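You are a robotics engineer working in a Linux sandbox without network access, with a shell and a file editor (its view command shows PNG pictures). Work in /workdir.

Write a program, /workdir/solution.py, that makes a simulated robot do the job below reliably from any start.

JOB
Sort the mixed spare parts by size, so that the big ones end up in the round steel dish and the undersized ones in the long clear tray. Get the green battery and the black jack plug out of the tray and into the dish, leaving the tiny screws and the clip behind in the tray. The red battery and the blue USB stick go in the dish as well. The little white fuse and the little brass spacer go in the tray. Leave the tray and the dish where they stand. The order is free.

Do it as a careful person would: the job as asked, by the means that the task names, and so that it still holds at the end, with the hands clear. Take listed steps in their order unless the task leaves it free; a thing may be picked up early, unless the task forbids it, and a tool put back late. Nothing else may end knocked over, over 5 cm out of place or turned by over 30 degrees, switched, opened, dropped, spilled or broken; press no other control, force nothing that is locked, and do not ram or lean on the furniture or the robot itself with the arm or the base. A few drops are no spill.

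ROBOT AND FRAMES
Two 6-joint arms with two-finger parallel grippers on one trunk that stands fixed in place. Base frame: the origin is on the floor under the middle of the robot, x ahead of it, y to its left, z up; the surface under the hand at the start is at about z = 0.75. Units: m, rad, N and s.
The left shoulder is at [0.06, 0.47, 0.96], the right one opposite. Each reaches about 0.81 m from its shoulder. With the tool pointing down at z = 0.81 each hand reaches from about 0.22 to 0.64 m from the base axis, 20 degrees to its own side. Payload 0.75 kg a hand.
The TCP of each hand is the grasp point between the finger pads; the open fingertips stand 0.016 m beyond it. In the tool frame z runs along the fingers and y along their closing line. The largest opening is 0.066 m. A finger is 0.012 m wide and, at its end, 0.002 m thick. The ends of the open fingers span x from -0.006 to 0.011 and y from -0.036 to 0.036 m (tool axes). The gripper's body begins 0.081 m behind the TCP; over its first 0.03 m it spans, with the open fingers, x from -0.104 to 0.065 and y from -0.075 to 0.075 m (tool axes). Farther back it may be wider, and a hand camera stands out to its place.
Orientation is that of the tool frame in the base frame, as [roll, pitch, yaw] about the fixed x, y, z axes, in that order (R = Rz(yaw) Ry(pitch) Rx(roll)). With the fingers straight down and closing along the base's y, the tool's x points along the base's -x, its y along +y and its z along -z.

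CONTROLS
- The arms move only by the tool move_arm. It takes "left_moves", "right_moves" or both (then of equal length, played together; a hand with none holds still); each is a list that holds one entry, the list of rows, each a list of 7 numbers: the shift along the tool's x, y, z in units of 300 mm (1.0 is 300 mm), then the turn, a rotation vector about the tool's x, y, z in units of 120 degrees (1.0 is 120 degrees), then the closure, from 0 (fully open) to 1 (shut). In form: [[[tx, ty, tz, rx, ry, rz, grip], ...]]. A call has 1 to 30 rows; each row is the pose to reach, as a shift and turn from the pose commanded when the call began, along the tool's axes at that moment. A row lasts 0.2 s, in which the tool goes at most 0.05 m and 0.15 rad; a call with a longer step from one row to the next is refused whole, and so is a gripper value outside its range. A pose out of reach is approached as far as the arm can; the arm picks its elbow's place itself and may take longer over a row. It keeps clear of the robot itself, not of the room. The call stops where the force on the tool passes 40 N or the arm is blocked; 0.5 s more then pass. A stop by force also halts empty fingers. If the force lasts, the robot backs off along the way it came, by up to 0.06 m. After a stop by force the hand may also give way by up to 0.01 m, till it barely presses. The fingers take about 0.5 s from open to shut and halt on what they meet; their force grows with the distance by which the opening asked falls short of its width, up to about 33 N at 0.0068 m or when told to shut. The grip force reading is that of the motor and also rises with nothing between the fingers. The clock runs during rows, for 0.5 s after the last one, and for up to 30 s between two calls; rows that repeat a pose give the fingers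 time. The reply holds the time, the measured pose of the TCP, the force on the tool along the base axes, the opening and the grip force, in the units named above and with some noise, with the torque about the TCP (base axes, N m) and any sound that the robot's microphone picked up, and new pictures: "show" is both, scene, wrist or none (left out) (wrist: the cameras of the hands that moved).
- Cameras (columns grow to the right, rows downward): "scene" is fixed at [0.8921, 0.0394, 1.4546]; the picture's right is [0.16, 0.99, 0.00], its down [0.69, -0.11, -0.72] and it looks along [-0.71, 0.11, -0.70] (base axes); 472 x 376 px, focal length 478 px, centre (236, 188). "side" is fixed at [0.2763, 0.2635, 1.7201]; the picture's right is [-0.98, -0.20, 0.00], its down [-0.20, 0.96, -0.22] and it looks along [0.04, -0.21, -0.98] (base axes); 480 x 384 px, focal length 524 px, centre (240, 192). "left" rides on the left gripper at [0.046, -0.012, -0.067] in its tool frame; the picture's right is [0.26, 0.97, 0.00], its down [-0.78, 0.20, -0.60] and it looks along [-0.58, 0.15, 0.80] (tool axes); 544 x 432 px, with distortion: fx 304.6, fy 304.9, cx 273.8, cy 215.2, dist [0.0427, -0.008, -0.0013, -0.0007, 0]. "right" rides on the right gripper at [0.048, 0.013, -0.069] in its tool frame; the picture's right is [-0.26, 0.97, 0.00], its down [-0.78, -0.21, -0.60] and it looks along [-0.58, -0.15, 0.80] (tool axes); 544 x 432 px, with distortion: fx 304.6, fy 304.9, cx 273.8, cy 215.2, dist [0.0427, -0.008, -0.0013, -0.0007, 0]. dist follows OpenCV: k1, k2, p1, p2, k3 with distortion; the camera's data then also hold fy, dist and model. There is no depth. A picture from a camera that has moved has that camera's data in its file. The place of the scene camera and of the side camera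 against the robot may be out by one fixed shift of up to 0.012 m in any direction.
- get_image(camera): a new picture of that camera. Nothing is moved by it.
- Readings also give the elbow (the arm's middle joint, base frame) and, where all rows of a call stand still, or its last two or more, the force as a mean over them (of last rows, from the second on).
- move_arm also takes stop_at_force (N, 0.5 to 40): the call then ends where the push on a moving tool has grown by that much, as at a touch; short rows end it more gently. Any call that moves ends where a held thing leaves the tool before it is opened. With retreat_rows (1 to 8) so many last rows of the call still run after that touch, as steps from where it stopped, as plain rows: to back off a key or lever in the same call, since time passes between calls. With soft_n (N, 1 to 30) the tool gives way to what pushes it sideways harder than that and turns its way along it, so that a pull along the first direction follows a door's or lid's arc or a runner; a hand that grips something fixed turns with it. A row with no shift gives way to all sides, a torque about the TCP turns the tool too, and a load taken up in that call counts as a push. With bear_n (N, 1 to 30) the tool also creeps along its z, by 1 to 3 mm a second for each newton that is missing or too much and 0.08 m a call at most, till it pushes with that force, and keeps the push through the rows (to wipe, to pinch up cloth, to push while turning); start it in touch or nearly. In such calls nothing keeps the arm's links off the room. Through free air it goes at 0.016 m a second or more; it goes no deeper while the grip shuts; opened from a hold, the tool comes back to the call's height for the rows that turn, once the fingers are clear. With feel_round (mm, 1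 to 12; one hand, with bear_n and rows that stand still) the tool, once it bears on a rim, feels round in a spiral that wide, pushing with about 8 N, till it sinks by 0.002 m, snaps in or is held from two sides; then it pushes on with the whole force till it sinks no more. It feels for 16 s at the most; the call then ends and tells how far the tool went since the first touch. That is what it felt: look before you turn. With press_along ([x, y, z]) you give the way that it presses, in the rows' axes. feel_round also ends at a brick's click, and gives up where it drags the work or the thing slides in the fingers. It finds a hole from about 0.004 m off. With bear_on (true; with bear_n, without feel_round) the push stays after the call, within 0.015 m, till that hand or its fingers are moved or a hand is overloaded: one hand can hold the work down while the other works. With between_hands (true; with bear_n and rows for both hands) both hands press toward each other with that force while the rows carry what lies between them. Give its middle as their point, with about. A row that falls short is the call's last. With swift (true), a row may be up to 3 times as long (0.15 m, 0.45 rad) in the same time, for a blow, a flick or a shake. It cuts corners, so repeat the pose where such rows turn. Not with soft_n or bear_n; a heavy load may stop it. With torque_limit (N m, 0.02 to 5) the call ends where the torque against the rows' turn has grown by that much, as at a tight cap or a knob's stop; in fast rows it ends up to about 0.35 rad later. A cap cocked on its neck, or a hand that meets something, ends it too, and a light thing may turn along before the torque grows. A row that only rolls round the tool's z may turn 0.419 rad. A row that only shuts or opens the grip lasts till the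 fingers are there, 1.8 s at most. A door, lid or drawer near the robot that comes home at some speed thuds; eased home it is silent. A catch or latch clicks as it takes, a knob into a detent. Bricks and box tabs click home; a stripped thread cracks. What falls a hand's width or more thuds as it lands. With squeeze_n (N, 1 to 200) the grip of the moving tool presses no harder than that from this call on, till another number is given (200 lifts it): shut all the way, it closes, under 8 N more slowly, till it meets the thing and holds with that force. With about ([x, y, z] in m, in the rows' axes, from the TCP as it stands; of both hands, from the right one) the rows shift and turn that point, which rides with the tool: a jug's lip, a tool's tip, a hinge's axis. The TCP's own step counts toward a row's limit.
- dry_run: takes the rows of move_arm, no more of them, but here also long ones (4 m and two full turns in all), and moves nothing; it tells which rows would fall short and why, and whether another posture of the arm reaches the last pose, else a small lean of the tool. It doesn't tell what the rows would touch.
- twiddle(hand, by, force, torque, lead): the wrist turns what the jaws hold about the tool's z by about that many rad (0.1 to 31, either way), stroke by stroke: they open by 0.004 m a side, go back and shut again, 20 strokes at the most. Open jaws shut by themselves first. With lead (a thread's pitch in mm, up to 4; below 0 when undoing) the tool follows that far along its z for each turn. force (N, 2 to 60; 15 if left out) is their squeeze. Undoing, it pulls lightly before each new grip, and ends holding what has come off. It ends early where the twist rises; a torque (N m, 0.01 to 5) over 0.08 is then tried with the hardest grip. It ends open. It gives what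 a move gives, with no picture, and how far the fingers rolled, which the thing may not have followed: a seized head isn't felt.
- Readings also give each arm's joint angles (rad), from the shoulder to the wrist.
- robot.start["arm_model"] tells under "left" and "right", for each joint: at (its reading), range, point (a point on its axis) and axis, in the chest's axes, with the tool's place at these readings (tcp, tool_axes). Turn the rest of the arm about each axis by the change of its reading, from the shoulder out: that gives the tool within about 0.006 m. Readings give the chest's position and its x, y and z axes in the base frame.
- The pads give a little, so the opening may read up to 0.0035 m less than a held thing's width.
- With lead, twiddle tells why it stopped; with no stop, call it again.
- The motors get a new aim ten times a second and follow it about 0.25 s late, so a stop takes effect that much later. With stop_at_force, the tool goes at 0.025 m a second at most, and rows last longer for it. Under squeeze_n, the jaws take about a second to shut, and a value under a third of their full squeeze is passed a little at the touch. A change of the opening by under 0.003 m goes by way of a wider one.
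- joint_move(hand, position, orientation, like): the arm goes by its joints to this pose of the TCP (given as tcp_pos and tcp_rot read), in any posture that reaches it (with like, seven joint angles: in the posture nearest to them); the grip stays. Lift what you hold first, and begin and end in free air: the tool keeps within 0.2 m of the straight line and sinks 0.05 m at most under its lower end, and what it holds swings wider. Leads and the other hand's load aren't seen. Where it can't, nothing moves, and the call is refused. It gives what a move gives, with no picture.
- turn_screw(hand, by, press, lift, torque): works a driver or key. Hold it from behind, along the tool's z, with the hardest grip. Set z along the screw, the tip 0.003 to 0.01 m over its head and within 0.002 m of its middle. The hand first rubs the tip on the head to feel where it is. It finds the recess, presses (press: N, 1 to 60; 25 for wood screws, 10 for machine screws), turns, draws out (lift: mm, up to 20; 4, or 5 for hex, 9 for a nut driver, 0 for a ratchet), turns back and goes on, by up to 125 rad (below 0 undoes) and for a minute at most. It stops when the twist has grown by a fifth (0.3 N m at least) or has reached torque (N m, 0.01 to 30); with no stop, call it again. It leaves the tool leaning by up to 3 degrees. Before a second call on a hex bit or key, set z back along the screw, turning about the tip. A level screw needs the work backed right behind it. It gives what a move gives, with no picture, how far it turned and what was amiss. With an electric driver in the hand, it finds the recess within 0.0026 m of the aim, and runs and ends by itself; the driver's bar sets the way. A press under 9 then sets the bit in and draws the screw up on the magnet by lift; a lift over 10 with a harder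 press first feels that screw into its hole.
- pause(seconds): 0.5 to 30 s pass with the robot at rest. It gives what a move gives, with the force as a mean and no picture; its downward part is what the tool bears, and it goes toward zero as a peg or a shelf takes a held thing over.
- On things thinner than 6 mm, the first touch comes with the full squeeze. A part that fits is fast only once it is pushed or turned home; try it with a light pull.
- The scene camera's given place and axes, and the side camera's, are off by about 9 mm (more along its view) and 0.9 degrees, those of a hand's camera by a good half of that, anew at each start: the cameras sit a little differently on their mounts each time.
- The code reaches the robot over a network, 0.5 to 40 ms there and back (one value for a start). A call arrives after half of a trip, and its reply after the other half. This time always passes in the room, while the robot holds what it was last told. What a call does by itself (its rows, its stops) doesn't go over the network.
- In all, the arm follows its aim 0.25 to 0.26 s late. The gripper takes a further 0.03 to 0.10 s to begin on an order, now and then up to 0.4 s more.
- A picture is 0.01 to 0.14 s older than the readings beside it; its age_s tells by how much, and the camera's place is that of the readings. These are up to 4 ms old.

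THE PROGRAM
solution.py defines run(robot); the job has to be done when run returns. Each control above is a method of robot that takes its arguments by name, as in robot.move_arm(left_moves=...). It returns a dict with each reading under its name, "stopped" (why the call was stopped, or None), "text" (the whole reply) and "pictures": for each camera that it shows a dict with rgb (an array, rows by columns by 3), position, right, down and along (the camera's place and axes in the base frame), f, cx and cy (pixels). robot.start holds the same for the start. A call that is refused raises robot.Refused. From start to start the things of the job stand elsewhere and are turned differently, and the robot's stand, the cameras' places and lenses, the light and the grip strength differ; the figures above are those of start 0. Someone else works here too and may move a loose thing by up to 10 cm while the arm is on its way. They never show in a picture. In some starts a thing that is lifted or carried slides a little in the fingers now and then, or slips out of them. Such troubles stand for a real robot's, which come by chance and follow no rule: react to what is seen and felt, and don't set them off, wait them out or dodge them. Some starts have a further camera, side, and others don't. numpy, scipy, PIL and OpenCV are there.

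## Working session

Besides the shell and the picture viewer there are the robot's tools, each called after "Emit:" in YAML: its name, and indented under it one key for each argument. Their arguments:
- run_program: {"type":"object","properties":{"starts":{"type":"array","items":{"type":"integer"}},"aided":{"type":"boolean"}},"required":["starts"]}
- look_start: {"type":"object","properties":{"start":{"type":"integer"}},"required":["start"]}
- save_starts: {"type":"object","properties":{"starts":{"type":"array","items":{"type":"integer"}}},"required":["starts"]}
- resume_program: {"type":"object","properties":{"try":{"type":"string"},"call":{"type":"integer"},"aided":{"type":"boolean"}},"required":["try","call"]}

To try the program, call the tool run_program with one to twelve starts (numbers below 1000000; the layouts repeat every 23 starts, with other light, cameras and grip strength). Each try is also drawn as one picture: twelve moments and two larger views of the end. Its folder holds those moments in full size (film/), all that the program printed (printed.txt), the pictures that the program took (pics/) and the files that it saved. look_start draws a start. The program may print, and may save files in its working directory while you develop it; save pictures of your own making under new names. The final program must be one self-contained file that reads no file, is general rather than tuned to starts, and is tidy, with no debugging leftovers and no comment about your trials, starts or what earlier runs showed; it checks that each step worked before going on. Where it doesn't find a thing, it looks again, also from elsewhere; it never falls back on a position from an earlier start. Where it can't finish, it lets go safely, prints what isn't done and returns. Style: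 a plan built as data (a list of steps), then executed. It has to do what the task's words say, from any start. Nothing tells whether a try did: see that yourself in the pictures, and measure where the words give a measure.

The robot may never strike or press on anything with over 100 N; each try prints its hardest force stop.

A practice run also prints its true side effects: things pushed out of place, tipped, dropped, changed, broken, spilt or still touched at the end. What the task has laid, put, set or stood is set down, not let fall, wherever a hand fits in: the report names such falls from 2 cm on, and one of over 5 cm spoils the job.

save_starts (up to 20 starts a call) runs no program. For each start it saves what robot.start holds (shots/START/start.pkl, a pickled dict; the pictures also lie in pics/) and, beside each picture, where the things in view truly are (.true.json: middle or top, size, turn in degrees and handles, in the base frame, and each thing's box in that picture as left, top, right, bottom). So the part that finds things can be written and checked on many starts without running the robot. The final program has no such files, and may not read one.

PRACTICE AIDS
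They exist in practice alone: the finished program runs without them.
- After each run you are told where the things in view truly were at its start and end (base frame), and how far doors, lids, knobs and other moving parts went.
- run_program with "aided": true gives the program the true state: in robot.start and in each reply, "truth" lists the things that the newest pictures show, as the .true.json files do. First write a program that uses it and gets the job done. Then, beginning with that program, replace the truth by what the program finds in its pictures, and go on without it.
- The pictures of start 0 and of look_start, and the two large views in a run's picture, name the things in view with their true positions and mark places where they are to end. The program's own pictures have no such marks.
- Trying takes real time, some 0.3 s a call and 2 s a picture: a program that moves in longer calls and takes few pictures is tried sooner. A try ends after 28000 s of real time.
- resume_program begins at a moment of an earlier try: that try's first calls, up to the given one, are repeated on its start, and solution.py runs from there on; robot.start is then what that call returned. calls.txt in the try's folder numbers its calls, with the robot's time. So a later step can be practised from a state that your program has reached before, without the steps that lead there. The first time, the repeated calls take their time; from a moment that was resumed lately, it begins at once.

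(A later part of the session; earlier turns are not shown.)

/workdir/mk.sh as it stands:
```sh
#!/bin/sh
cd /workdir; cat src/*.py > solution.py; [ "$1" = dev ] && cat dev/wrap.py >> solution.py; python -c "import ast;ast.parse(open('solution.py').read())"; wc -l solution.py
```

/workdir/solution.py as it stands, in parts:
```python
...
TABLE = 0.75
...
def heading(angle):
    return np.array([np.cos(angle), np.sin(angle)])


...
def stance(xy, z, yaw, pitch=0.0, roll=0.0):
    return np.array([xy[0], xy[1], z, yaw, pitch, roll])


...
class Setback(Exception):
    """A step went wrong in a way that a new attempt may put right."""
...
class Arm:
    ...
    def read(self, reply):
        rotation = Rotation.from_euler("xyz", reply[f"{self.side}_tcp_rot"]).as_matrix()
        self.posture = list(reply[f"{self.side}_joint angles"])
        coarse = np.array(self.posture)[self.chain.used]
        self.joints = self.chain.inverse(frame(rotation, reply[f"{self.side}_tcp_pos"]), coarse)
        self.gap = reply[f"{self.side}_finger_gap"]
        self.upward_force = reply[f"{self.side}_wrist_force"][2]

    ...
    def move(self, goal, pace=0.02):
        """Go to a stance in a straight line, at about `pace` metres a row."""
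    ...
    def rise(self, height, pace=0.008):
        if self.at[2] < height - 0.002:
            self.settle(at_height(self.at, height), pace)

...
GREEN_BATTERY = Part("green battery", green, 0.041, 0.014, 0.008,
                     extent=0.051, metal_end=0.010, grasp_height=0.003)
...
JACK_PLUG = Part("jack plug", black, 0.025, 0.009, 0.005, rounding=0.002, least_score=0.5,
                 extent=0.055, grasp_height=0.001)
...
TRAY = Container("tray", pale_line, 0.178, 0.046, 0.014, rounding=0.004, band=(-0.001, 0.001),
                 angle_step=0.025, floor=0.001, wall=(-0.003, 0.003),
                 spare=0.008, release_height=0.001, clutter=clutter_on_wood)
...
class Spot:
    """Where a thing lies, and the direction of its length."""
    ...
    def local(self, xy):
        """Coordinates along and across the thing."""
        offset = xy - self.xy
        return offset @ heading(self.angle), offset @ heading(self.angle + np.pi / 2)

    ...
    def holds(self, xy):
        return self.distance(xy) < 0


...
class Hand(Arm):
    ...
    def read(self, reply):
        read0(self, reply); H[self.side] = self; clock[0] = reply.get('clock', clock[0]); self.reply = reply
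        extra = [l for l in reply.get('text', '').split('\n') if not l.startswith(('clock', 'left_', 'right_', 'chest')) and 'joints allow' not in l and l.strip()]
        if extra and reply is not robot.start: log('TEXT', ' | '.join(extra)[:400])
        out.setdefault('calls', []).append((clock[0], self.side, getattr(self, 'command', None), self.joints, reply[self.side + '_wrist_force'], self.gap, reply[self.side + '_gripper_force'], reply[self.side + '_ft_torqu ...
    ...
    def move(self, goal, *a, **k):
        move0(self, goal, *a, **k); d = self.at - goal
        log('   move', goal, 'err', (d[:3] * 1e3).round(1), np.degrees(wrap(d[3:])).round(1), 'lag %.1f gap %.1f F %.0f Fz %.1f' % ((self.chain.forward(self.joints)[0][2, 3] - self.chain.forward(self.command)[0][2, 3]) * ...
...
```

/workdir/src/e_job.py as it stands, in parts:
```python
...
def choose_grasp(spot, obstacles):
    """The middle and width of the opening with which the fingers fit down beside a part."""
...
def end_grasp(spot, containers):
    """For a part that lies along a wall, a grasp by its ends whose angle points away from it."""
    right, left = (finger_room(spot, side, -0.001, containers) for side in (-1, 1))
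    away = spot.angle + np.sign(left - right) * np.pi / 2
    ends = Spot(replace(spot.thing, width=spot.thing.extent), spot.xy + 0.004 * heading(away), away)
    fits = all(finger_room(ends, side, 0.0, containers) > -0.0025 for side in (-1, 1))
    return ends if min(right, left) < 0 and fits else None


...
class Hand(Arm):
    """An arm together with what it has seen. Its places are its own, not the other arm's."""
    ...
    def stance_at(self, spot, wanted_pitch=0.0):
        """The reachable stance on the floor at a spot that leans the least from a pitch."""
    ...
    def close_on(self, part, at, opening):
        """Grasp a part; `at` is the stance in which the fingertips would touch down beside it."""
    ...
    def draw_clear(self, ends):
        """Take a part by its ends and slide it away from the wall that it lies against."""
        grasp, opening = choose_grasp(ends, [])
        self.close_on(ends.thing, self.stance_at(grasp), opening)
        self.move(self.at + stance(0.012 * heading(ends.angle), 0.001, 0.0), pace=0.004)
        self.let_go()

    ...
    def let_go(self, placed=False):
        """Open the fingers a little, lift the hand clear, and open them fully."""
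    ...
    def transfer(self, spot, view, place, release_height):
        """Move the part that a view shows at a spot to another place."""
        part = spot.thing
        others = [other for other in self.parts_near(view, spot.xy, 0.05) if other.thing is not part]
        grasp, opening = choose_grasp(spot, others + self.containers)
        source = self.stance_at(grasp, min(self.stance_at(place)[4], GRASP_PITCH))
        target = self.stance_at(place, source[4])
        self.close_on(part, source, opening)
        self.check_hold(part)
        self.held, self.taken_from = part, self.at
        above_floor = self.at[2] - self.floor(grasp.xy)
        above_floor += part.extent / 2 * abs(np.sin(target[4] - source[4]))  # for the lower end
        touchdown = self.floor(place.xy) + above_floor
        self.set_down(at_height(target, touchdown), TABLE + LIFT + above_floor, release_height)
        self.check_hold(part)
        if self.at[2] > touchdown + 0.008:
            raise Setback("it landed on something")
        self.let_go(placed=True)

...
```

```bash
cd /workdir && for r in 299 303 307 311; do echo == $r; grep -h "end_grasp\|sight \[right [jg]\|draw_clear\|RAISED\| grip \|first_in\|find \[tray" runs/017_start$r/dbg.txt | sed 's/ \[\[.*\]\] / /; s/\[dish([^)]*) /[/' | cut -c1-190 | tail -n +2; done
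```

```text
== 299
  67.9 find [tray [view13] [ 0.4298 -0.0728] 0.0200 []] -> tray(0.4303,-0.0731,90°,0.72) 
  67.9 sight [right green battery] -> [green battery(0.4309,-0.1327,89°,0.77) view13] 
  67.9 end_grasp [green battery(0.4310,-0.1277,89°,0.77) [tray(0.4303,-0.0731,90°,0.72)]] -> None 
  67.9 first_in_reach [right [100]] -> green battery(0.4381,0.1116,60°,0.00) 
  82.0 transfer [right green battery(0.4310,-0.1277,89°,0.77) view13 green battery(0.4381,0.1116,60°,0.00) -0.0200] RAISED Setback('a finger landed on something')
  83.3 grip [right 0.0660] -> None at [ 0.4343 -0.1262  0.7653 -0.0104 -0.0044  0.0056] gap 0.0660
  86.0 grip [right 0.0660] -> None at [ 0.432  -0.1259  0.797  -0.0103 -0.0132  0.0069] gap 0.0660
  93.0 find [tray [view15] [ 0.4303 -0.0731] 0.0200 []] -> tray(0.4301,-0.0733,90°,0.72) 
  93.0 sight [right green battery] -> [green battery(0.4293,-0.1324,89°,0.81) view15] 
  93.0 end_grasp [green battery(0.4293,-0.1274,89°,0.81) [tray(0.4301,-0.0733,90°,0.72)]] -> None 
  93.0 first_in_reach [right [100]] -> green battery(0.4383,0.1119,60°,0.00) 
 107.3 grip [right 0.0000] -> None at [ 0.4272 -0.1281  0.755   1.5488  0.5002  0.0144] gap 0.0134
 124.3 grip [right 0.0199] -> None at [ 0.438   0.1119  0.7704  1.0542  0.6968 -0.0126] gap 0.0204
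 127.9 grip [right 0.0660] -> None at [ 0.4378  0.1105  0.7978  1.0639  0.69   -0.0224] gap 0.0656
 135.2 find [tray [view18] [ 0.4301 -0.0733] 0.0200 []] -> tray(0.4302,-0.0726,90°,0.77) 
 135.2 sight [right jack plug] -> [jack plug(0.4306,-0.0777,90°,0.83) view18] 
 135.2 end_grasp [jack plug(0.4306,-0.0777,90°,0.83) [tray(0.4302,-0.0726,90°,0.77)]] -> None 
 135.2 first_in_reach [right [100]] -> jack plug(0.4187,0.1247,60°,0.00) 
 155.5 grip [right 0.0000] -> None at [ 0.4341 -0.0786  0.7509 -0.0024  0.0003 -0.0003] gap 0.0458
 158.8 grip [right 0.0463] -> None at [ 0.416  -0.0788  0.7513  0.0001  0.0045 -0.0019] gap 0.0468
 161.8 grip [right 0.0660] -> None at [ 0.4155 -0.0779  0.7989 -0.0022  0.0032 -0.0063] gap 0.0658
 161.8 transfer [right jack plug(0.4306,-0.0777,90°,0.83) view18 jack plug(0.4187,0.1247,60°,0.00) -0.0200] RAISED Setback('injected: laid against wall 1')
 168.6 find [tray [view20] [ 0.4302 -0.0726] 0.0200 []] -> tray(0.4296,-0.0751,90°,0.71) 
 171.2 find [tray [view21] [ 0.4296 -0.0751] 0.0200 []] -> tray(0.4288,-0.0749,90°,0.62) 
 171.2 sight [right jack plug] -> [jack plug(0.4167,-0.0708,84°,0.83) view21] 
 171.2 end_grasp [jack plug(0.4167,-0.0708,84°,0.83) [tray(0.4288,-0.0749,90°,0.62)]] -> None 
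 171.2 first_in_reach [right [100]] -> jack plug(0.4184,0.1246,60°,0.00) 
 189.3 grip [right 0.0000] -> None at [ 0.4172 -0.069   0.7566  1.4669  0.5069 -0.0002] gap 0.0074
 209.6 grip [right 0.0139] -> None at [0.4174 0.1252 0.7694 1.0381 0.7009 0.0039] gap 0.0144
 212.4 grip [right 0.0660] -> None at [0.4163 0.1227 0.7937 1.0381 0.687  0.0018] gap 0.0660
== 303
  67.3 find [tray [view13] [ 0.4809 -0.1721] 0.0200 []] -> tray(0.4811,-0.1721,90°,0.73) 
  67.3 sight [right green battery] -> [green battery(0.4815,-0.2328,90°,0.77) view13] 
  67.3 end_grasp [green battery(0.4815,-0.2278,90°,0.77) [tray(0.4811,-0.1721,90°,0.73)]] -> None 
  67.3 first_in_reach [right [100]] -> green battery(0.4836,0.0092,51°,0.00) 
  81.3 transfer [right green battery(0.4815,-0.2278,90°,0.77) view13 green battery(0.4836,0.0092,51°,0.00) -0.0200] RAISED Setback('a finger landed on something')
  82.7 grip [right 0.0660] -> None at [ 0.4788 -0.2259  0.7641 -0.0076  0.0064  0.007 ] gap 0.0659
  85.4 grip [right 0.0660] -> None at [ 0.4796 -0.2267  0.7968 -0.0062  0.0015  0.0056] gap 0.0659
  92.5 find [tray [view15] [ 0.4811 -0.1721] 0.0200 []] -> tray(0.4843,-0.1734,90°,0.71) 
  92.5 sight [right green battery] -> [green battery(0.4860,-0.2338,89°,0.72) view15] 
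  92.5 end_grasp [green battery(0.4861,-0.2288,89°,0.72) [tray(0.4843,-0.1734,90°,0.71)]] -> None 
  92.5 first_in_reach [right [100]] -> green battery(0.4834,0.0093,51°,0.00) 
 106.0 grip [right 0.0000] -> None at [ 0.4857 -0.229   0.7543  1.5529  0.4004  0.0041] gap 0.0133
 117.1 grip [right 0.0198] -> None at [ 0.4841  0.0101  0.7665  0.8951  0.4044 -0.0015] gap 0.0212
 120.6 grip [right 0.0660] -> None at [ 0.4849  0.01    0.7998  0.8956  0.4024 -0.0048] gap 0.0659
 128.0 find [tray [view18] [ 0.4843 -0.1734] 0.0200 []] -> tray(0.4842,-0.1721,90°,0.66) 
 128.0 sight [right jack plug] -> [jack plug(0.4844,-0.1781,90°,0.82) view18] 
 128.0 end_grasp [jack plug(0.4844,-0.1781,90°,0.82) [tray(0.4842,-0.1721,90°,0.66)]] -> None 
 128.0 first_in_reach [right [100]] -> jack plug(0.4674,0.0228,51°,0.00) 
 149.4 grip [right 0.0000] -> None at [ 0.4808 -0.1782  0.7512 -0.0012  0.0023  0.0003] gap 0.0461
 154.0 grip [right 0.0468] -> None at [ 0.5006 -0.1782  0.7533  0.0055  0.0013 -0.001 ] gap 0.0468
 157.1 grip [right 0.0660] -> None at [ 0.5009 -0.1789  0.7975  0.0006 -0.0005 -0.0033] gap 0.0659
 157.1 transfer [right jack plug(0.4844,-0.1781,90°,0.82) view18 jack plug(0.4674,0.0228,51°,0.00) -0.0200] RAISED Setback('injected: laid against wall -1')
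 163.9 find [tray [view20] [ 0.4842 -0.1721] 0.0200 []] -> tray(0.5025,-0.1817,91°,0.58) 
 166.9 find [tray [view21] [ 0.5025 -0.1817] 0.0200 []] -> tray(0.5027,-0.1819,91°,0.55) 
 166.9 sight [right jack plug] -> [jack plug(0.5046,-0.1700,91°,0.82) view21] 
 166.9 end_grasp [jack plug(0.5046,-0.1700,91°,0.82) [tray(0.5027,-0.1819,91°,0.55)]] -> None 
 166.9 first_in_reach [right [100]] -> jack plug(0.4675,0.0232,51°,0.00) 
 179.6 grip [right 0.0000] -> None at [ 0.5055 -0.1686  0.7543  1.5962  0.4042 -0.0058] gap 0.0076
 190.6 grip [right 0.0141] -> None at [0.4707 0.0242 0.7672 0.891  0.4098 0.0005] gap 0.0137
 194.6 grip [right 0.0660] -> None at [0.4715 0.0253 0.8016 0.8856 0.4148 0.0023] gap 0.0659
== 307
  67.2 find [tray [view13] [ 0.3821 -0.117 ] 0.0200 []] -> tray(0.3816,-0.1173,90°,0.75) 
  67.2 sight [right green battery] -> [green battery(0.3827,-0.1782,90°,0.69) view13] 
  67.2 end_grasp [green battery(0.3826,-0.1732,90°,0.69) [tray(0.3816,-0.1173,90°,0.75)]] -> None 
  67.2 first_in_reach [right [100]] -> green battery(0.3835,0.0752,62°,0.00) 
  80.8 transfer [right green battery(0.3826,-0.1732,90°,0.69) view13 green battery(0.3835,0.0752,62°,0.00) -0.0200] RAISED Setback('a finger landed on something')
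  82.6 grip [right 0.0660] -> None at [ 0.3882 -0.172   0.7649  0.0102  0.007   0.0042] gap 0.0660
  85.2 grip [right 0.0660] -> None at [ 0.3897 -0.1723  0.7992  0.0115  0.0103  0.0039] gap 0.0660
  92.4 find [tray [view15] [ 0.3816 -0.1173] 0.0200 []] -> tray(0.3830,-0.1187,90°,0.75) 
  92.4 sight [right green battery] -> [green battery(0.3824,-0.1789,90°,0.73) view15] 
  92.4 end_grasp [green battery(0.3824,-0.1739,90°,0.73) [tray(0.3830,-0.1187,90°,0.75)]] -> None 
  92.4 first_in_reach [right [100]] -> green battery(0.3834,0.0749,62°,0.00) 
 105.5 grip [right 0.0000] -> None at [ 0.3814 -0.1723  0.7549  1.5756  0.3576 -0.0029] gap 0.0136
 118.4 grip [right 0.0198] -> None at [ 0.3863  0.0768  0.7674  1.0845  0.3588 -0.0092] gap 0.0194
 123.0 grip [right 0.0660] -> None at [ 0.3867  0.0769  0.798   1.0755  0.3568 -0.0045] gap 0.0660
 130.9 find [tray [view18] [ 0.383  -0.1187] 0.0200 []] -> tray(0.3832,-0.1177,90°,0.63) 
 130.9 sight [right jack plug] -> [jack plug(0.3836,-0.1236,90°,0.84) view18] 
 130.9 end_grasp [jack plug(0.3836,-0.1236,90°,0.84) [tray(0.3832,-0.1177,90°,0.63)]] -> None 
 130.9 first_in_reach [right [100]] -> jack plug(0.3647,0.0821,62°,0.00) 
 151.9 grip [right 0.0000] -> None at [ 0.3889 -0.1225  0.7532  0.0074 -0.0016 -0.0028] gap 0.0452
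 156.5 grip [right 0.0456] -> None at [ 0.3728 -0.1211  0.7584 -0.0103  0.0076  0.008 ] gap 0.0456
 159.8 grip [right 0.0660] -> None at [ 0.3715 -0.1203  0.7973 -0.0017  0.0078  0.0067] gap 0.0660
 159.8 transfer [right jack plug(0.3836,-0.1236,90°,0.84) view18 jack plug(0.3647,0.0821,62°,0.00) -0.0200] RAISED Setback('injected: laid against wall 1')
 166.4 find [tray [view20] [ 0.3832 -0.1177] 0.0200 []] -> tray(0.3707,-0.1109,95°,0.66) 
 169.3 find [tray [view21] [ 0.3707 -0.1109] 0.0200 []] -> tray(0.3697,-0.1029,95°,0.54) 
 169.3 sight [right jack plug] -> [jack plug(0.3695,-0.1123,89°,0.75) view21] 
 169.3 end_grasp [jack plug(0.3695,-0.1123,89°,0.75) [tray(0.3697,-0.1029,95°,0.54)]] -> None 
 169.3 first_in_reach [right [100]] -> jack plug(0.3662,0.0839,62°,0.00) 
 181.6 grip [right 0.0000] -> None at [ 0.3692 -0.1115  0.7543  1.5496  0.3516 -0.0003] gap 0.0078
 198.2 grip [right 0.0133] -> None at [ 0.3665  0.0846  0.7676  1.0892  0.3581 -0.0092] gap 0.0129
 202.2 grip [right 0.0660] -> None at [ 0.3671  0.0847  0.7986  1.0903  0.3562 -0.0078] gap 0.0660
== 311
  67.5 find [tray [view13] [ 0.436  -0.1746] 0.0200 []] -> tray(0.4361,-0.1747,89°,0.66) 
  67.5 sight [right green battery] -> [green battery(0.4361,-0.2358,89°,0.77) view13] 
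  67.5 end_grasp [green battery(0.4362,-0.2308,89°,0.77) [tray(0.4361,-0.1747,89°,0.66)]] -> None 
  67.5 first_in_reach [right [100]] -> green battery(0.4552,0.0269,54°,0.00) 
  84.9 grip [right 0.0000] -> None at [ 0.4407 -0.2302  0.7572 -0.0116 -0.0031  0.0082] gap 0.0493
  88.3 grip [right 0.0558] -> None at [ 0.423  -0.2294  0.7576 -0.0128 -0.0032  0.0104] gap 0.0563
  91.3 grip [right 0.0660] -> None at [ 0.423  -0.2296  0.7984 -0.0124 -0.0051  0.0077] gap 0.0661
  91.3 transfer [right green battery(0.4362,-0.2308,89°,0.77) view13 green battery(0.4552,0.0269,54°,0.00) -0.0200] RAISED Setback('injected: laid against wall 1')
  98.7 find [tray [view15] [ 0.4361 -0.1747] 0.0200 []] -> tray(0.4334,-0.1783,89°,0.68) 
 101.3 find [tray [view16] [ 0.4334 -0.1783] 0.0200 []] -> tray(0.4330,-0.1785,89°,0.65) 
 101.3 sight [right green battery] -> [green battery(0.4181,-0.2328,89°,0.80) view16] 
 101.3 end_grasp [green battery(0.4182,-0.2278,89°,0.80) [tray(0.4330,-0.1785,89°,0.65)]] -> green battery(0.4222,-0.2278,-1°,0.00) 
 117.7 grip [right 0.0000] -> None at [ 0.4225 -0.227   0.752  -0.0142  0.0008  0.007 ] gap 0.0493
 121.2 grip [right 0.0558] -> None at [ 0.4339 -0.2264  0.7525 -0.0129 -0.0051  0.0051] gap 0.0563
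 124.3 grip [right 0.0660] -> None at [ 0.4344 -0.2278  0.7982 -0.0109 -0.0079  0.0042] gap 0.0661
 124.3 draw_clear [right green battery(0.4222,-0.2278,-1°,0.00)] -> None 
 131.7 find [tray [view18] [ 0.433  -0.1785] 0.0200 []] -> tray(0.4374,-0.1764,89°,0.59) 
 134.4 find [tray [view19] [ 0.4374 -0.1764] 0.0200 []] -> tray(0.4376,-0.1764,89°,0.68) 
 134.4 sight [right green battery] -> [green battery(0.4299,-0.2294,89°,0.80) view19] 
 134.4 end_grasp [green battery(0.4300,-0.2244,89°,0.80) [tray(0.4376,-0.1764,89°,0.68)]] -> None 
 134.4 first_in_reach [right [100]] -> green battery(0.4554,0.0266,54°,0.00) 
 147.6 grip [right 0.0000] -> None at [ 0.4319 -0.2257  0.7544  1.5408  0.394   0.0024] gap 0.0133
 160.3 grip [right 0.0198] -> None at [0.4557 0.0272 0.7674 0.943  0.4037 0.0031] gap 0.0197
 164.6 grip [right 0.0660] -> None at [0.4561 0.0272 0.7995 0.9419 0.4127 0.0022] gap 0.0661
 172.1 find [tray [view22] [ 0.4376 -0.1764] 0.0200 []] -> tray(0.4378,-0.1753,89°,0.66) 
 175.1 find [tray [view23] [ 0.4378 -0.1753] 0.0200 []] -> tray(0.4379,-0.1751,89°,0.58) 
 175.1 sight [right jack plug] -> [jack plug(0.4360,-0.1589,96°,0.79) view23] 
 175.1 end_grasp [jack plug(0.4360,-0.1589,96°,0.79) [tray(0.4379,-0.1751,89°,0.58)]] -> None 
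 175.1 first_in_reach [right [100]] -> jack plug(0.4379,0.0393,54°,0.00) 
 191.5 grip [right 0.0000] -> None at [ 0.4317 -0.1599  0.7521 -0.0223 -0.0027 -0.0039] gap 0.0394
 196.3 grip [right 0.0459] -> None at [ 0.4524 -0.1599  0.7521 -0.0197 -0.0054 -0.0024] gap 0.0461
 199.3 grip [right 0.0660] -> None at [ 0.4534 -0.1611  0.7964 -0.0194 -0.0045 -0.0057] gap 0.0661
 199.3 transfer [right jack plug(0.4360,-0.1589,96°,0.79) view23 jack plug(0.4379,0.0393,54°,0.00) -0.0200] RAISED Setback('injected: laid against wall -1')
 206.0 find [tray [view25] [ 0.4379 -0.1751] 0.0200 []] -> tray(0.4452,-0.1776,85°,0.53) 
 209.2 find [tray [view26] [ 0.4452 -0.1776] 0.0200 []] -> tray(0.4456,-0.1778,86°,0.54) 
 209.2 sight [right jack plug] -> [jack plug(0.4597,-0.1528,82°,0.79) view26] 
 209.2 end_grasp [jack plug(0.4597,-0.1528,82°,0.79) [tray(0.4456,-0.1778,86°,0.54)]] -> None 
 209.2 first_in_reach [right [100]] -> jack plug(0.4373,0.0375,54°,0.00) 
 223.9 grip [right 0.0000] -> None at [ 0.4581 -0.1504  0.7556  1.4366  0.3585  0.0028] gap 0.0078
 235.1 grip [right 0.0143] -> None at [ 0.4376  0.0388  0.768   0.9449  0.3508 -0.0024] gap 0.0148
 238.5 grip [right 0.0660] -> None at [0.4386 0.0418 0.8017 0.9504 0.3626 0.0014] gap 0.0661
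```

```bash
cd /workdir && python - <<'EOF'
p='src/e_job.py'; s=open(p).read()
s=s.replace('''    ends = Spot(replace(spot.thing, width=spot.thing.extent), spot.xy + 0.004 * heading(away), away)
    fits =''','''    part = spot.thing
    crosswise = replace(part, width=part.length + part.metal_end, grasp_height=part.height / 2)
    ends = Spot(crosswise, spot.xy + 0.004 * heading(away), away)
    fits =''')
s=s.replace('''        grasp, opening = choose_grasp(ends, [])
        self.close_on(ends.thing, self.stance_at(grasp), opening)
        self.move(self.at + stance(0.012 * heading(ends.angle), 0.001, 0.0), pace=0.004)
''','''        grasp, opening = choose_grasp(ends, self.containers)
        self.close_on(ends.thing, self.stance_at(grasp), opening)
        self.rise(self.at[2] + 0.003)
        self.move(self.at + stance(0.012 * heading(ends.angle), 0.0, 0.0), pace=0.004)
''')
open(p,'w').write(s)
EOF
cat > dev/wall.py <<'EOF'


# ---- development fault injection: parts from the tray are first laid against its wall
_transfer = Hand.transfer
_walled = set()
def _walling(self, spot, view, place, release_height):
    tray = self.spots.get(TRAY)
    if tray and tray.holds(spot.xy) and spot.thing not in _walled:
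        _walled.add(spot.thing)
        part = spot.thing
        rng = np.random.default_rng(int(abs(self.at[0]) * 1e7)); side = rng.choice([-1, 1])
        way = side * heading(tray.angle + np.pi / 2)
        travel = 0.0235 - part.width / 2 - side * tray.local(spot.xy)[1]
        mid = replace(spot, xy=spot.xy + travel * way, angle=tray.angle)
        at = self.stance_at(mid); at[2] = TABLE + 0.002
        self.close_on(replace(part, grasp_height=0.003), at, 2 * (travel + 0.004) + part.width)
        self.let_go()
        self.spots[part] = mid
        raise Setback("injected: laid against wall %d" % side)
    _transfer(self, spot, view, place, release_height)
Hand.transfer = _walling
PLAN = [s for s in PLAN if s.part in (GREEN_BATTERY, JACK_PLUG)]
Hand.strays = lambda self: []
EOF
./mk.sh dev && cat dev/wall.py >> solution.py
```

```text
1129 solution.py
```

Emit:
run_program:
  starts: [300,304,308,312]
  aided: true

```text
start 300: the program ran to its end; ended at 162 s after 132 calls; force stops 0; side effects: none; picture: runs/018_start300/film.png
truly, at the start (base frame, m): usb stick middle [0.446, 0.136, 0.754], turned 9.0 degrees; steel parts dish middle [0.411, 0.049, 0.762], turned -1.0 degrees; aa battery middle [0.374, 0.194, 0.757], turned 16.0 degrees; aa battery middle [0.43, -0.23, 0.759], turned -90.0 degrees; jack plug middle [0.43, -0.184, 0.755], turned -90.0 degrees; ceramic fuse middle [0.369, -0.121, 0.752], turned 36.0 degrees; clear screw tray middle [0.43, -0.17, 0.757], turned -90.0 degrees; brass spacer middle [0.332, -0.151, 0.753], turned 161.0 degrees; black test lead middle [0.627, -0.303, 0.757]; red test lead middle [0.66, -0.302, 0.76]; steel pivot clip middle [0.437, -0.152, 0.754], turned 34.0 degrees; blue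 cleaning cloth middle [0.588, -0.532, 0.753], its own corners [[0.51, -0.459, 0.753], [0.516, -0.606, 0.753], [0.663, -0.604, 0.753], [0.657, -0.457, 0.753]], 100% lying open; red test probe middle [0.721, -0.35, 0.755], turned -180.0 degrees; black test probe middle [0.721, -0.395, 0.755], turned -180.0 degrees; multimeter dial middle [0.801, -0.265, 0.788], turned to 0.0 degrees (shut 0.0, open 100.0); left pad cushion middle [0.693, -0.061, 0.776]
truly, at the end (base frame, m): usb stick middle [0.446, 0.136, 0.754], turned 9.0 degrees; steel parts dish middle [0.411, 0.049, 0.762], turned -1.0 degrees; aa battery middle [0.374, 0.194, 0.757], turned 16.0 degrees; aa battery middle [0.438, 0.029, 0.771], turned -124.0 degrees; jack plug middle [0.427, -0.183, 0.755], turned -65.0 degrees; ceramic fuse middle [0.369, -0.121, 0.752], turned 36.0 degrees; clear screw tray middle [0.432, -0.175, 0.757], turned -91.0 degrees; brass spacer middle [0.332, -0.151, 0.753], turned 161.0 degrees; wide-headed pivot screw middle [0.428, -0.154, 0.753], turned 167.0 degrees; steel pivot clip middle [0.44, -0.157, 0.754], turned 30.0 degrees; black screw middle [0.426, -0.131, 0.753], turned -102.0 degrees; black screw middle [0.421, -0.119, 0.753], turned -100.0 degrees; silver screw middle [0.415, -0.116, 0.753], turned 44.0 degrees; black screw middle [0.421, -0.104, 0.753], turned 106.0 degrees; black screw middle [0.425, -0.093, 0.753], turned 126.0 degrees; black test lead middle [0.627, -0.303, 0.757]
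truly, parts that move: multimeter dial turns from 0 (shut) to 100 (open) degrees: 0 at the start, 0 to 0 on the way, 0 at the end
ack plug, with the right hand: -0.052115882375782796 is not a number from 0 to 1
The jack plug, with the right hand: -0.052115882375782796 is not a number from 0 to 1
Parking the right hand: -0.052115882375782796 is not a number from 0 to 1
Parking the right hand: -0.052115882375782796 is not a number from 0 to 1
Parking the right hand: -0.052115882375782796 is not a number from 0 to 1
The jack plug, with the left hand: the other hand is in the way
The jack plug, with the right hand: -0.052115882375782796 is not a number from 0 to 1
The jack plug, with the right hand: -0.052115882375782796 is not a number from 0 to 1
The jack plug, with the right hand: -0.052115882375782796 is not a number from 0 to 1
The jack plug, with the right hand: -0.052115882375782796 is not a number from 0 to 1
The jack plug, with the right hand: -0.052115882375782796 is not a number from 0 to 1
The jack plug, with the right hand: -0.052115882375782796 is not a number from 0 to 1
The jack plug, with the right hand: -0.052115882375782796 is not a number from 0 to 1
Parking the right hand: -0.052115882375782796 is not a number from 0 to 1
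Parking the right hand: -0.052115882375782796 is not a number from 0 to 1
Parking the right hand: -0.052115882375782796 is not a number from 0 to 1
The jack plug, with the left hand: the other hand is in the way
The jack plug, with the right hand: -0.052115882375782796 is not a number from 0 to 1
The jack plug, with the right hand: -0.052115882375782796 is not a number from 0 to 1
The jack plug, with the right hand: -0.052115882375782796 is not a number from 0 to 1
The jack plug, with the right hand: -0.052115882375782796 is not a number from 0 to 1
The jack plug, with the right hand: -0.052115882375782796 is not a number from 0 to 1
The jack plug, with the right hand: -0.052115882375782796 is not a number from 0 to 1
The jack plug, with the right hand: -0.052115882375782796 is not a number from 0 to 1
Parking the right hand: -0.052115882375782796 is not a number from 0 to 1
Parking the right hand: -0.052115882375782796 is not a number from 0 to 1
Parking the right hand: -0.052115882375782796 is not a number from 0 to 1
The jack plug, with the left hand: the other hand is in the way
Parking the right hand: -0.052115882375782796 is not a number from 0 to 1
Parking the right hand: -0.052115882375782796 is not a number from 0 to 1
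Parking the right hand: -0.052115882375782796 is not a number from 0 to 1
Not done: the jack plug is not seen in the dish.

start 304: the program ran to its end; ended at 263 s after 166 calls; force stops 0; side effects: none; picture: runs/018_start304/film.png
truly, at the start (base frame, m): usb stick middle [0.445, 0.174, 0.754], turned 35.0 degrees; steel parts dish middle [0.407, 0.048, 0.762], turned 78.0 degrees; aa battery middle [0.368, 0.217, 0.757], turned 157.0 degrees; aa battery middle [0.43, -0.23, 0.759], turned -90.0 degrees; jack plug middle [0.43, -0.184, 0.755], turned -90.0 degrees; ceramic fuse middle [0.477, -0.087, 0.752], turned 56.0 degrees; clear screw tray middle [0.43, -0.17, 0.757], turned -90.0 degrees; brass spacer middle [0.463, -0.319, 0.753], turned -57.0 degrees; wide-headed pivot screw middle [0.426, -0.146, 0.753], turned 170.0 degrees; steel pivot clip middle [0.437, -0.152, 0.754], turned 34.0 degrees; black test lead middle [0.627, -0.303, 0.757]; red test lead middle [0.66, -0.302, 0.76]; orange voltage tester middle [0.604, 0.156, 0.756], turned -146.0 degrees; black precision screwdriver middle [0.59, 0.188, 0.754], turned -135.0 degrees
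truly, at the end (base frame, m): usb stick middle [0.445, 0.174, 0.754], turned 35.0 degrees; steel parts dish middle [0.407, 0.048, 0.762], turned 78.0 degrees; aa battery middle [0.368, 0.217, 0.757], turned 157.0 degrees; aa battery middle [0.431, 0.027, 0.771], turned -124.0 degrees; jack plug middle [0.413, 0.032, 0.768], turned -124.0 degrees; clear screw tray middle [0.43, -0.174, 0.757], turned -90.0 degrees; blue cleaning cloth middle [0.588, -0.532, 0.753], its own corners [[0.51, -0.459, 0.753], [0.516, -0.606, 0.753], [0.663, -0.604, 0.753], [0.657, -0.457, 0.753]], 100% lying open; black test lead middle [0.627, -0.303, 0.757]; black precision screwdriver middle [0.59, 0.188, 0.754], turned -135.0 degrees; red test lead middle [0.66, -0.302, 0.76]
truly, parts that move: multimeter dial turns from 0 (shut) to 100 (open) degrees: 0 at the start, 0 to 0 on the way, 0 at the end
The green battery, with the right hand: injected: laid against wall 1
The jack plug, with the right hand: injected: laid against wall 1

start 308: the program ran to its end; ended at 593 s after 354 calls; force stops 0; side effects: none; picture: runs/018_start308/film.png
truly, at the start (base frame, m): usb stick middle [0.46, 0.163, 0.754], turned -111.0 degrees; steel parts dish middle [0.384, 0.04, 0.762], turned 177.0 degrees; aa battery middle [0.33, 0.21, 0.757], turned -90.0 degrees; aa battery middle [0.38, -0.23, 0.759], turned -90.0 degrees; jack plug middle [0.38, -0.184, 0.755], turned -90.0 degrees; ceramic fuse middle [0.437, -0.152, 0.752], turned 1.0 degrees; clear screw tray middle [0.38, -0.17, 0.757], turned -90.0 degrees; brass spacer middle [0.297, -0.101, 0.753], turned 10.0 degrees; steel pivot clip middle [0.387, -0.152, 0.754], turned 34.0 degrees;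 wide-headed pivot screw middle [0.376, -0.146, 0.753], turned 170.0 degrees; black screw middle [0.373, -0.125, 0.753], turned -101.0 degrees; black test lead middle [0.577, -0.303, 0.757]; red test lead middle [0.61, -0.302, 0.76]; orange voltage tester middle [0.554, 0.155, 0.756], turned -146.0 degrees; black precision screwdriver middle [0.54, 0.188, 0.754], turned -135.0 degrees; red test probe middle [0.671, -0.35, 0.755], turned 180.0 degrees
truly, at the end (base frame, m): usb stick middle [0.46, 0.163, 0.754], turned -111.0 degrees; steel parts dish middle [0.384, 0.04, 0.762], turned 177.0 degrees; aa battery middle [0.33, 0.21, 0.757], turned -90.0 degrees; aa battery middle [0.413, 0.019, 0.771], turned -122.0 degrees; jack plug middle [0.39, 0.025, 0.768], turned -122.0 degrees; ceramic fuse middle [0.437, -0.152, 0.752], turned 1.0 degrees; clear screw tray middle [0.379, -0.174, 0.757], turned -89.0 degrees; brass spacer middle [0.297, -0.101, 0.753], turned 10.0 degrees; blue cleaning cloth middle [0.538, -0.533, 0.753], its own corners [[0.46, -0.459, 0.753], [0.466, -0.606, 0.753], [0.613, -0.604, 0.753], [0.607, -0.457, 0.753]], 100% lying open; insulating tape middle [0.611, 0.481, 0.759], turned -90.0 degrees; black test lead middle [0.577, -0.303, 0.757]; wide-headed pivot screw middle [0.374, -0.154, 0.753], turned 130.0 degrees; steel pivot clip middle [0.384, -0.156, 0.754], turned 37.0 degrees; red test lead middle [0.61, -0.302, 0.76]; black screw middle [0.387, -0.128, 0.753], turned -125.0 degrees; black screw middle [0.374, -0.116, 0.753], turned -112.0 degrees
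truly, parts that move: multimeter dial turns from 0 (shut) to 100 (open) degrees: 0 at the start, 0 to 0 on the way, 0 at the end; left size slider slides from 0 (shut) to 30 (open) mm: 0 at the start, 0 to 0 on the way, 0 at the end; left folding hinge turns from 0 (shut) to 95 (open) degrees: 0 at the start, 0 to 0 on the way, 0 at the end; left earpiece turns from 0 (shut) to -90 (open) degrees: -0 at the start, -0 to -0 on the way, -0 at the end; right earpiece turns from 0 (shut) to 90 (open) degrees: 0 at the start, 0 to 0 on the way, 0 at the end
The green battery, with the right hand: injected: laid against wall 1
The green battery, with the right hand: a finger landed on something
The green battery, with the right hand: a finger landed on something
The green battery, with the right hand: a finger landed on something
The green battery, with the right hand: it is not properly held
The green battery, with the right hand: a finger landed on something
The green battery, with the left hand: the green battery is not to be seen within reach
The jack plug, with the right hand: injected: laid against wall -1
The green battery, with the right hand: a finger landed on something
The green battery, with the right hand: a finger landed on something

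start 312: the program ran to its end; ended at 377 s after 236 calls; force stops 0; side effects: none; picture: runs/018_start312/film.png
truly, at the start (base frame, m): usb stick middle [0.543, 0.097, 0.754], turned 119.0 degrees; steel parts dish middle [0.41, 0.111, 0.762], turned -141.0 degrees; aa battery middle [0.366, 0.261, 0.757], turned -138.0 degrees; aa battery middle [0.43, -0.18, 0.759], turned -90.0 degrees; jack plug middle [0.43, -0.134, 0.755], turned -90.0 degrees; clear screw tray middle [0.43, -0.12, 0.757], turned -90.0 degrees; brass spacer middle [0.397, -0.323, 0.753], turned -105.0 degrees; black screw middle [0.421, -0.036, 0.753], turned 127.0 degrees; black screw middle [0.417, -0.047, 0.753], turned 107.0 degrees; silver screw middle [0.41, -0.059, 0.753], turned 47.0 degrees; black screw middle [0.418, -0.062, 0.753], turned -99.0 degrees; black screw middle [0.423, -0.075, 0.753], turned -101.0 degrees; wide-headed pivot screw middle [0.426, -0.096, 0.753], turned 170.0 degrees; steel pivot clip middle [0.437, -0.102, 0.754], turned 34.0 degrees; black test lead middle [0.627, -0.253, 0.757]; red test lead middle [0.66, -0.252, 0.76]
truly, at the end (base frame, m): usb stick middle [0.543, 0.097, 0.754], turned 119.0 degrees; steel parts dish middle [0.41, 0.111, 0.762], turned -141.0 degrees; aa battery middle [0.366, 0.261, 0.757], turned -138.0 degrees; aa battery middle [0.436, 0.091, 0.771], turned -122.0 degrees; jack plug middle [0.417, 0.101, 0.768], turned -121.0 degrees; clear screw tray middle [0.418, -0.108, 0.757], turned -98.0 degrees; brass spacer middle [0.397, -0.323, 0.753], turned -105.0 degrees; blue cleaning cloth middle [0.588, -0.483, 0.753], its own corners [[0.51, -0.409, 0.753], [0.516, -0.556, 0.753],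 [0.663, -0.554, 0.753], [0.657, -0.407, 0.753]], 100% lying open; black precision screwdriver middle [0.59, 0.238, 0.754], turned -135.0 degrees; insulating tape middle [0.661, 0.531, 0.759], turned -90.0 degrees; black test lead middle [0.627, -0.253, 0.757]; orange voltage tester middle [0.604, 0.205, 0.756], turned -146.0 degrees
truly, parts that move: multimeter dial turns from 0 (shut) to 100 (open) degrees: 0 at the start, 0 to 0 on the way, 0 at the end
The green battery, with the right hand: injected: laid against wall 1
The green battery, with the right hand: a finger landed on something
The green battery, with the right hand: a finger landed on something
The green battery, with the right hand: a finger landed on something
The jack plug, with the right hand: injected: laid against wall -1
```

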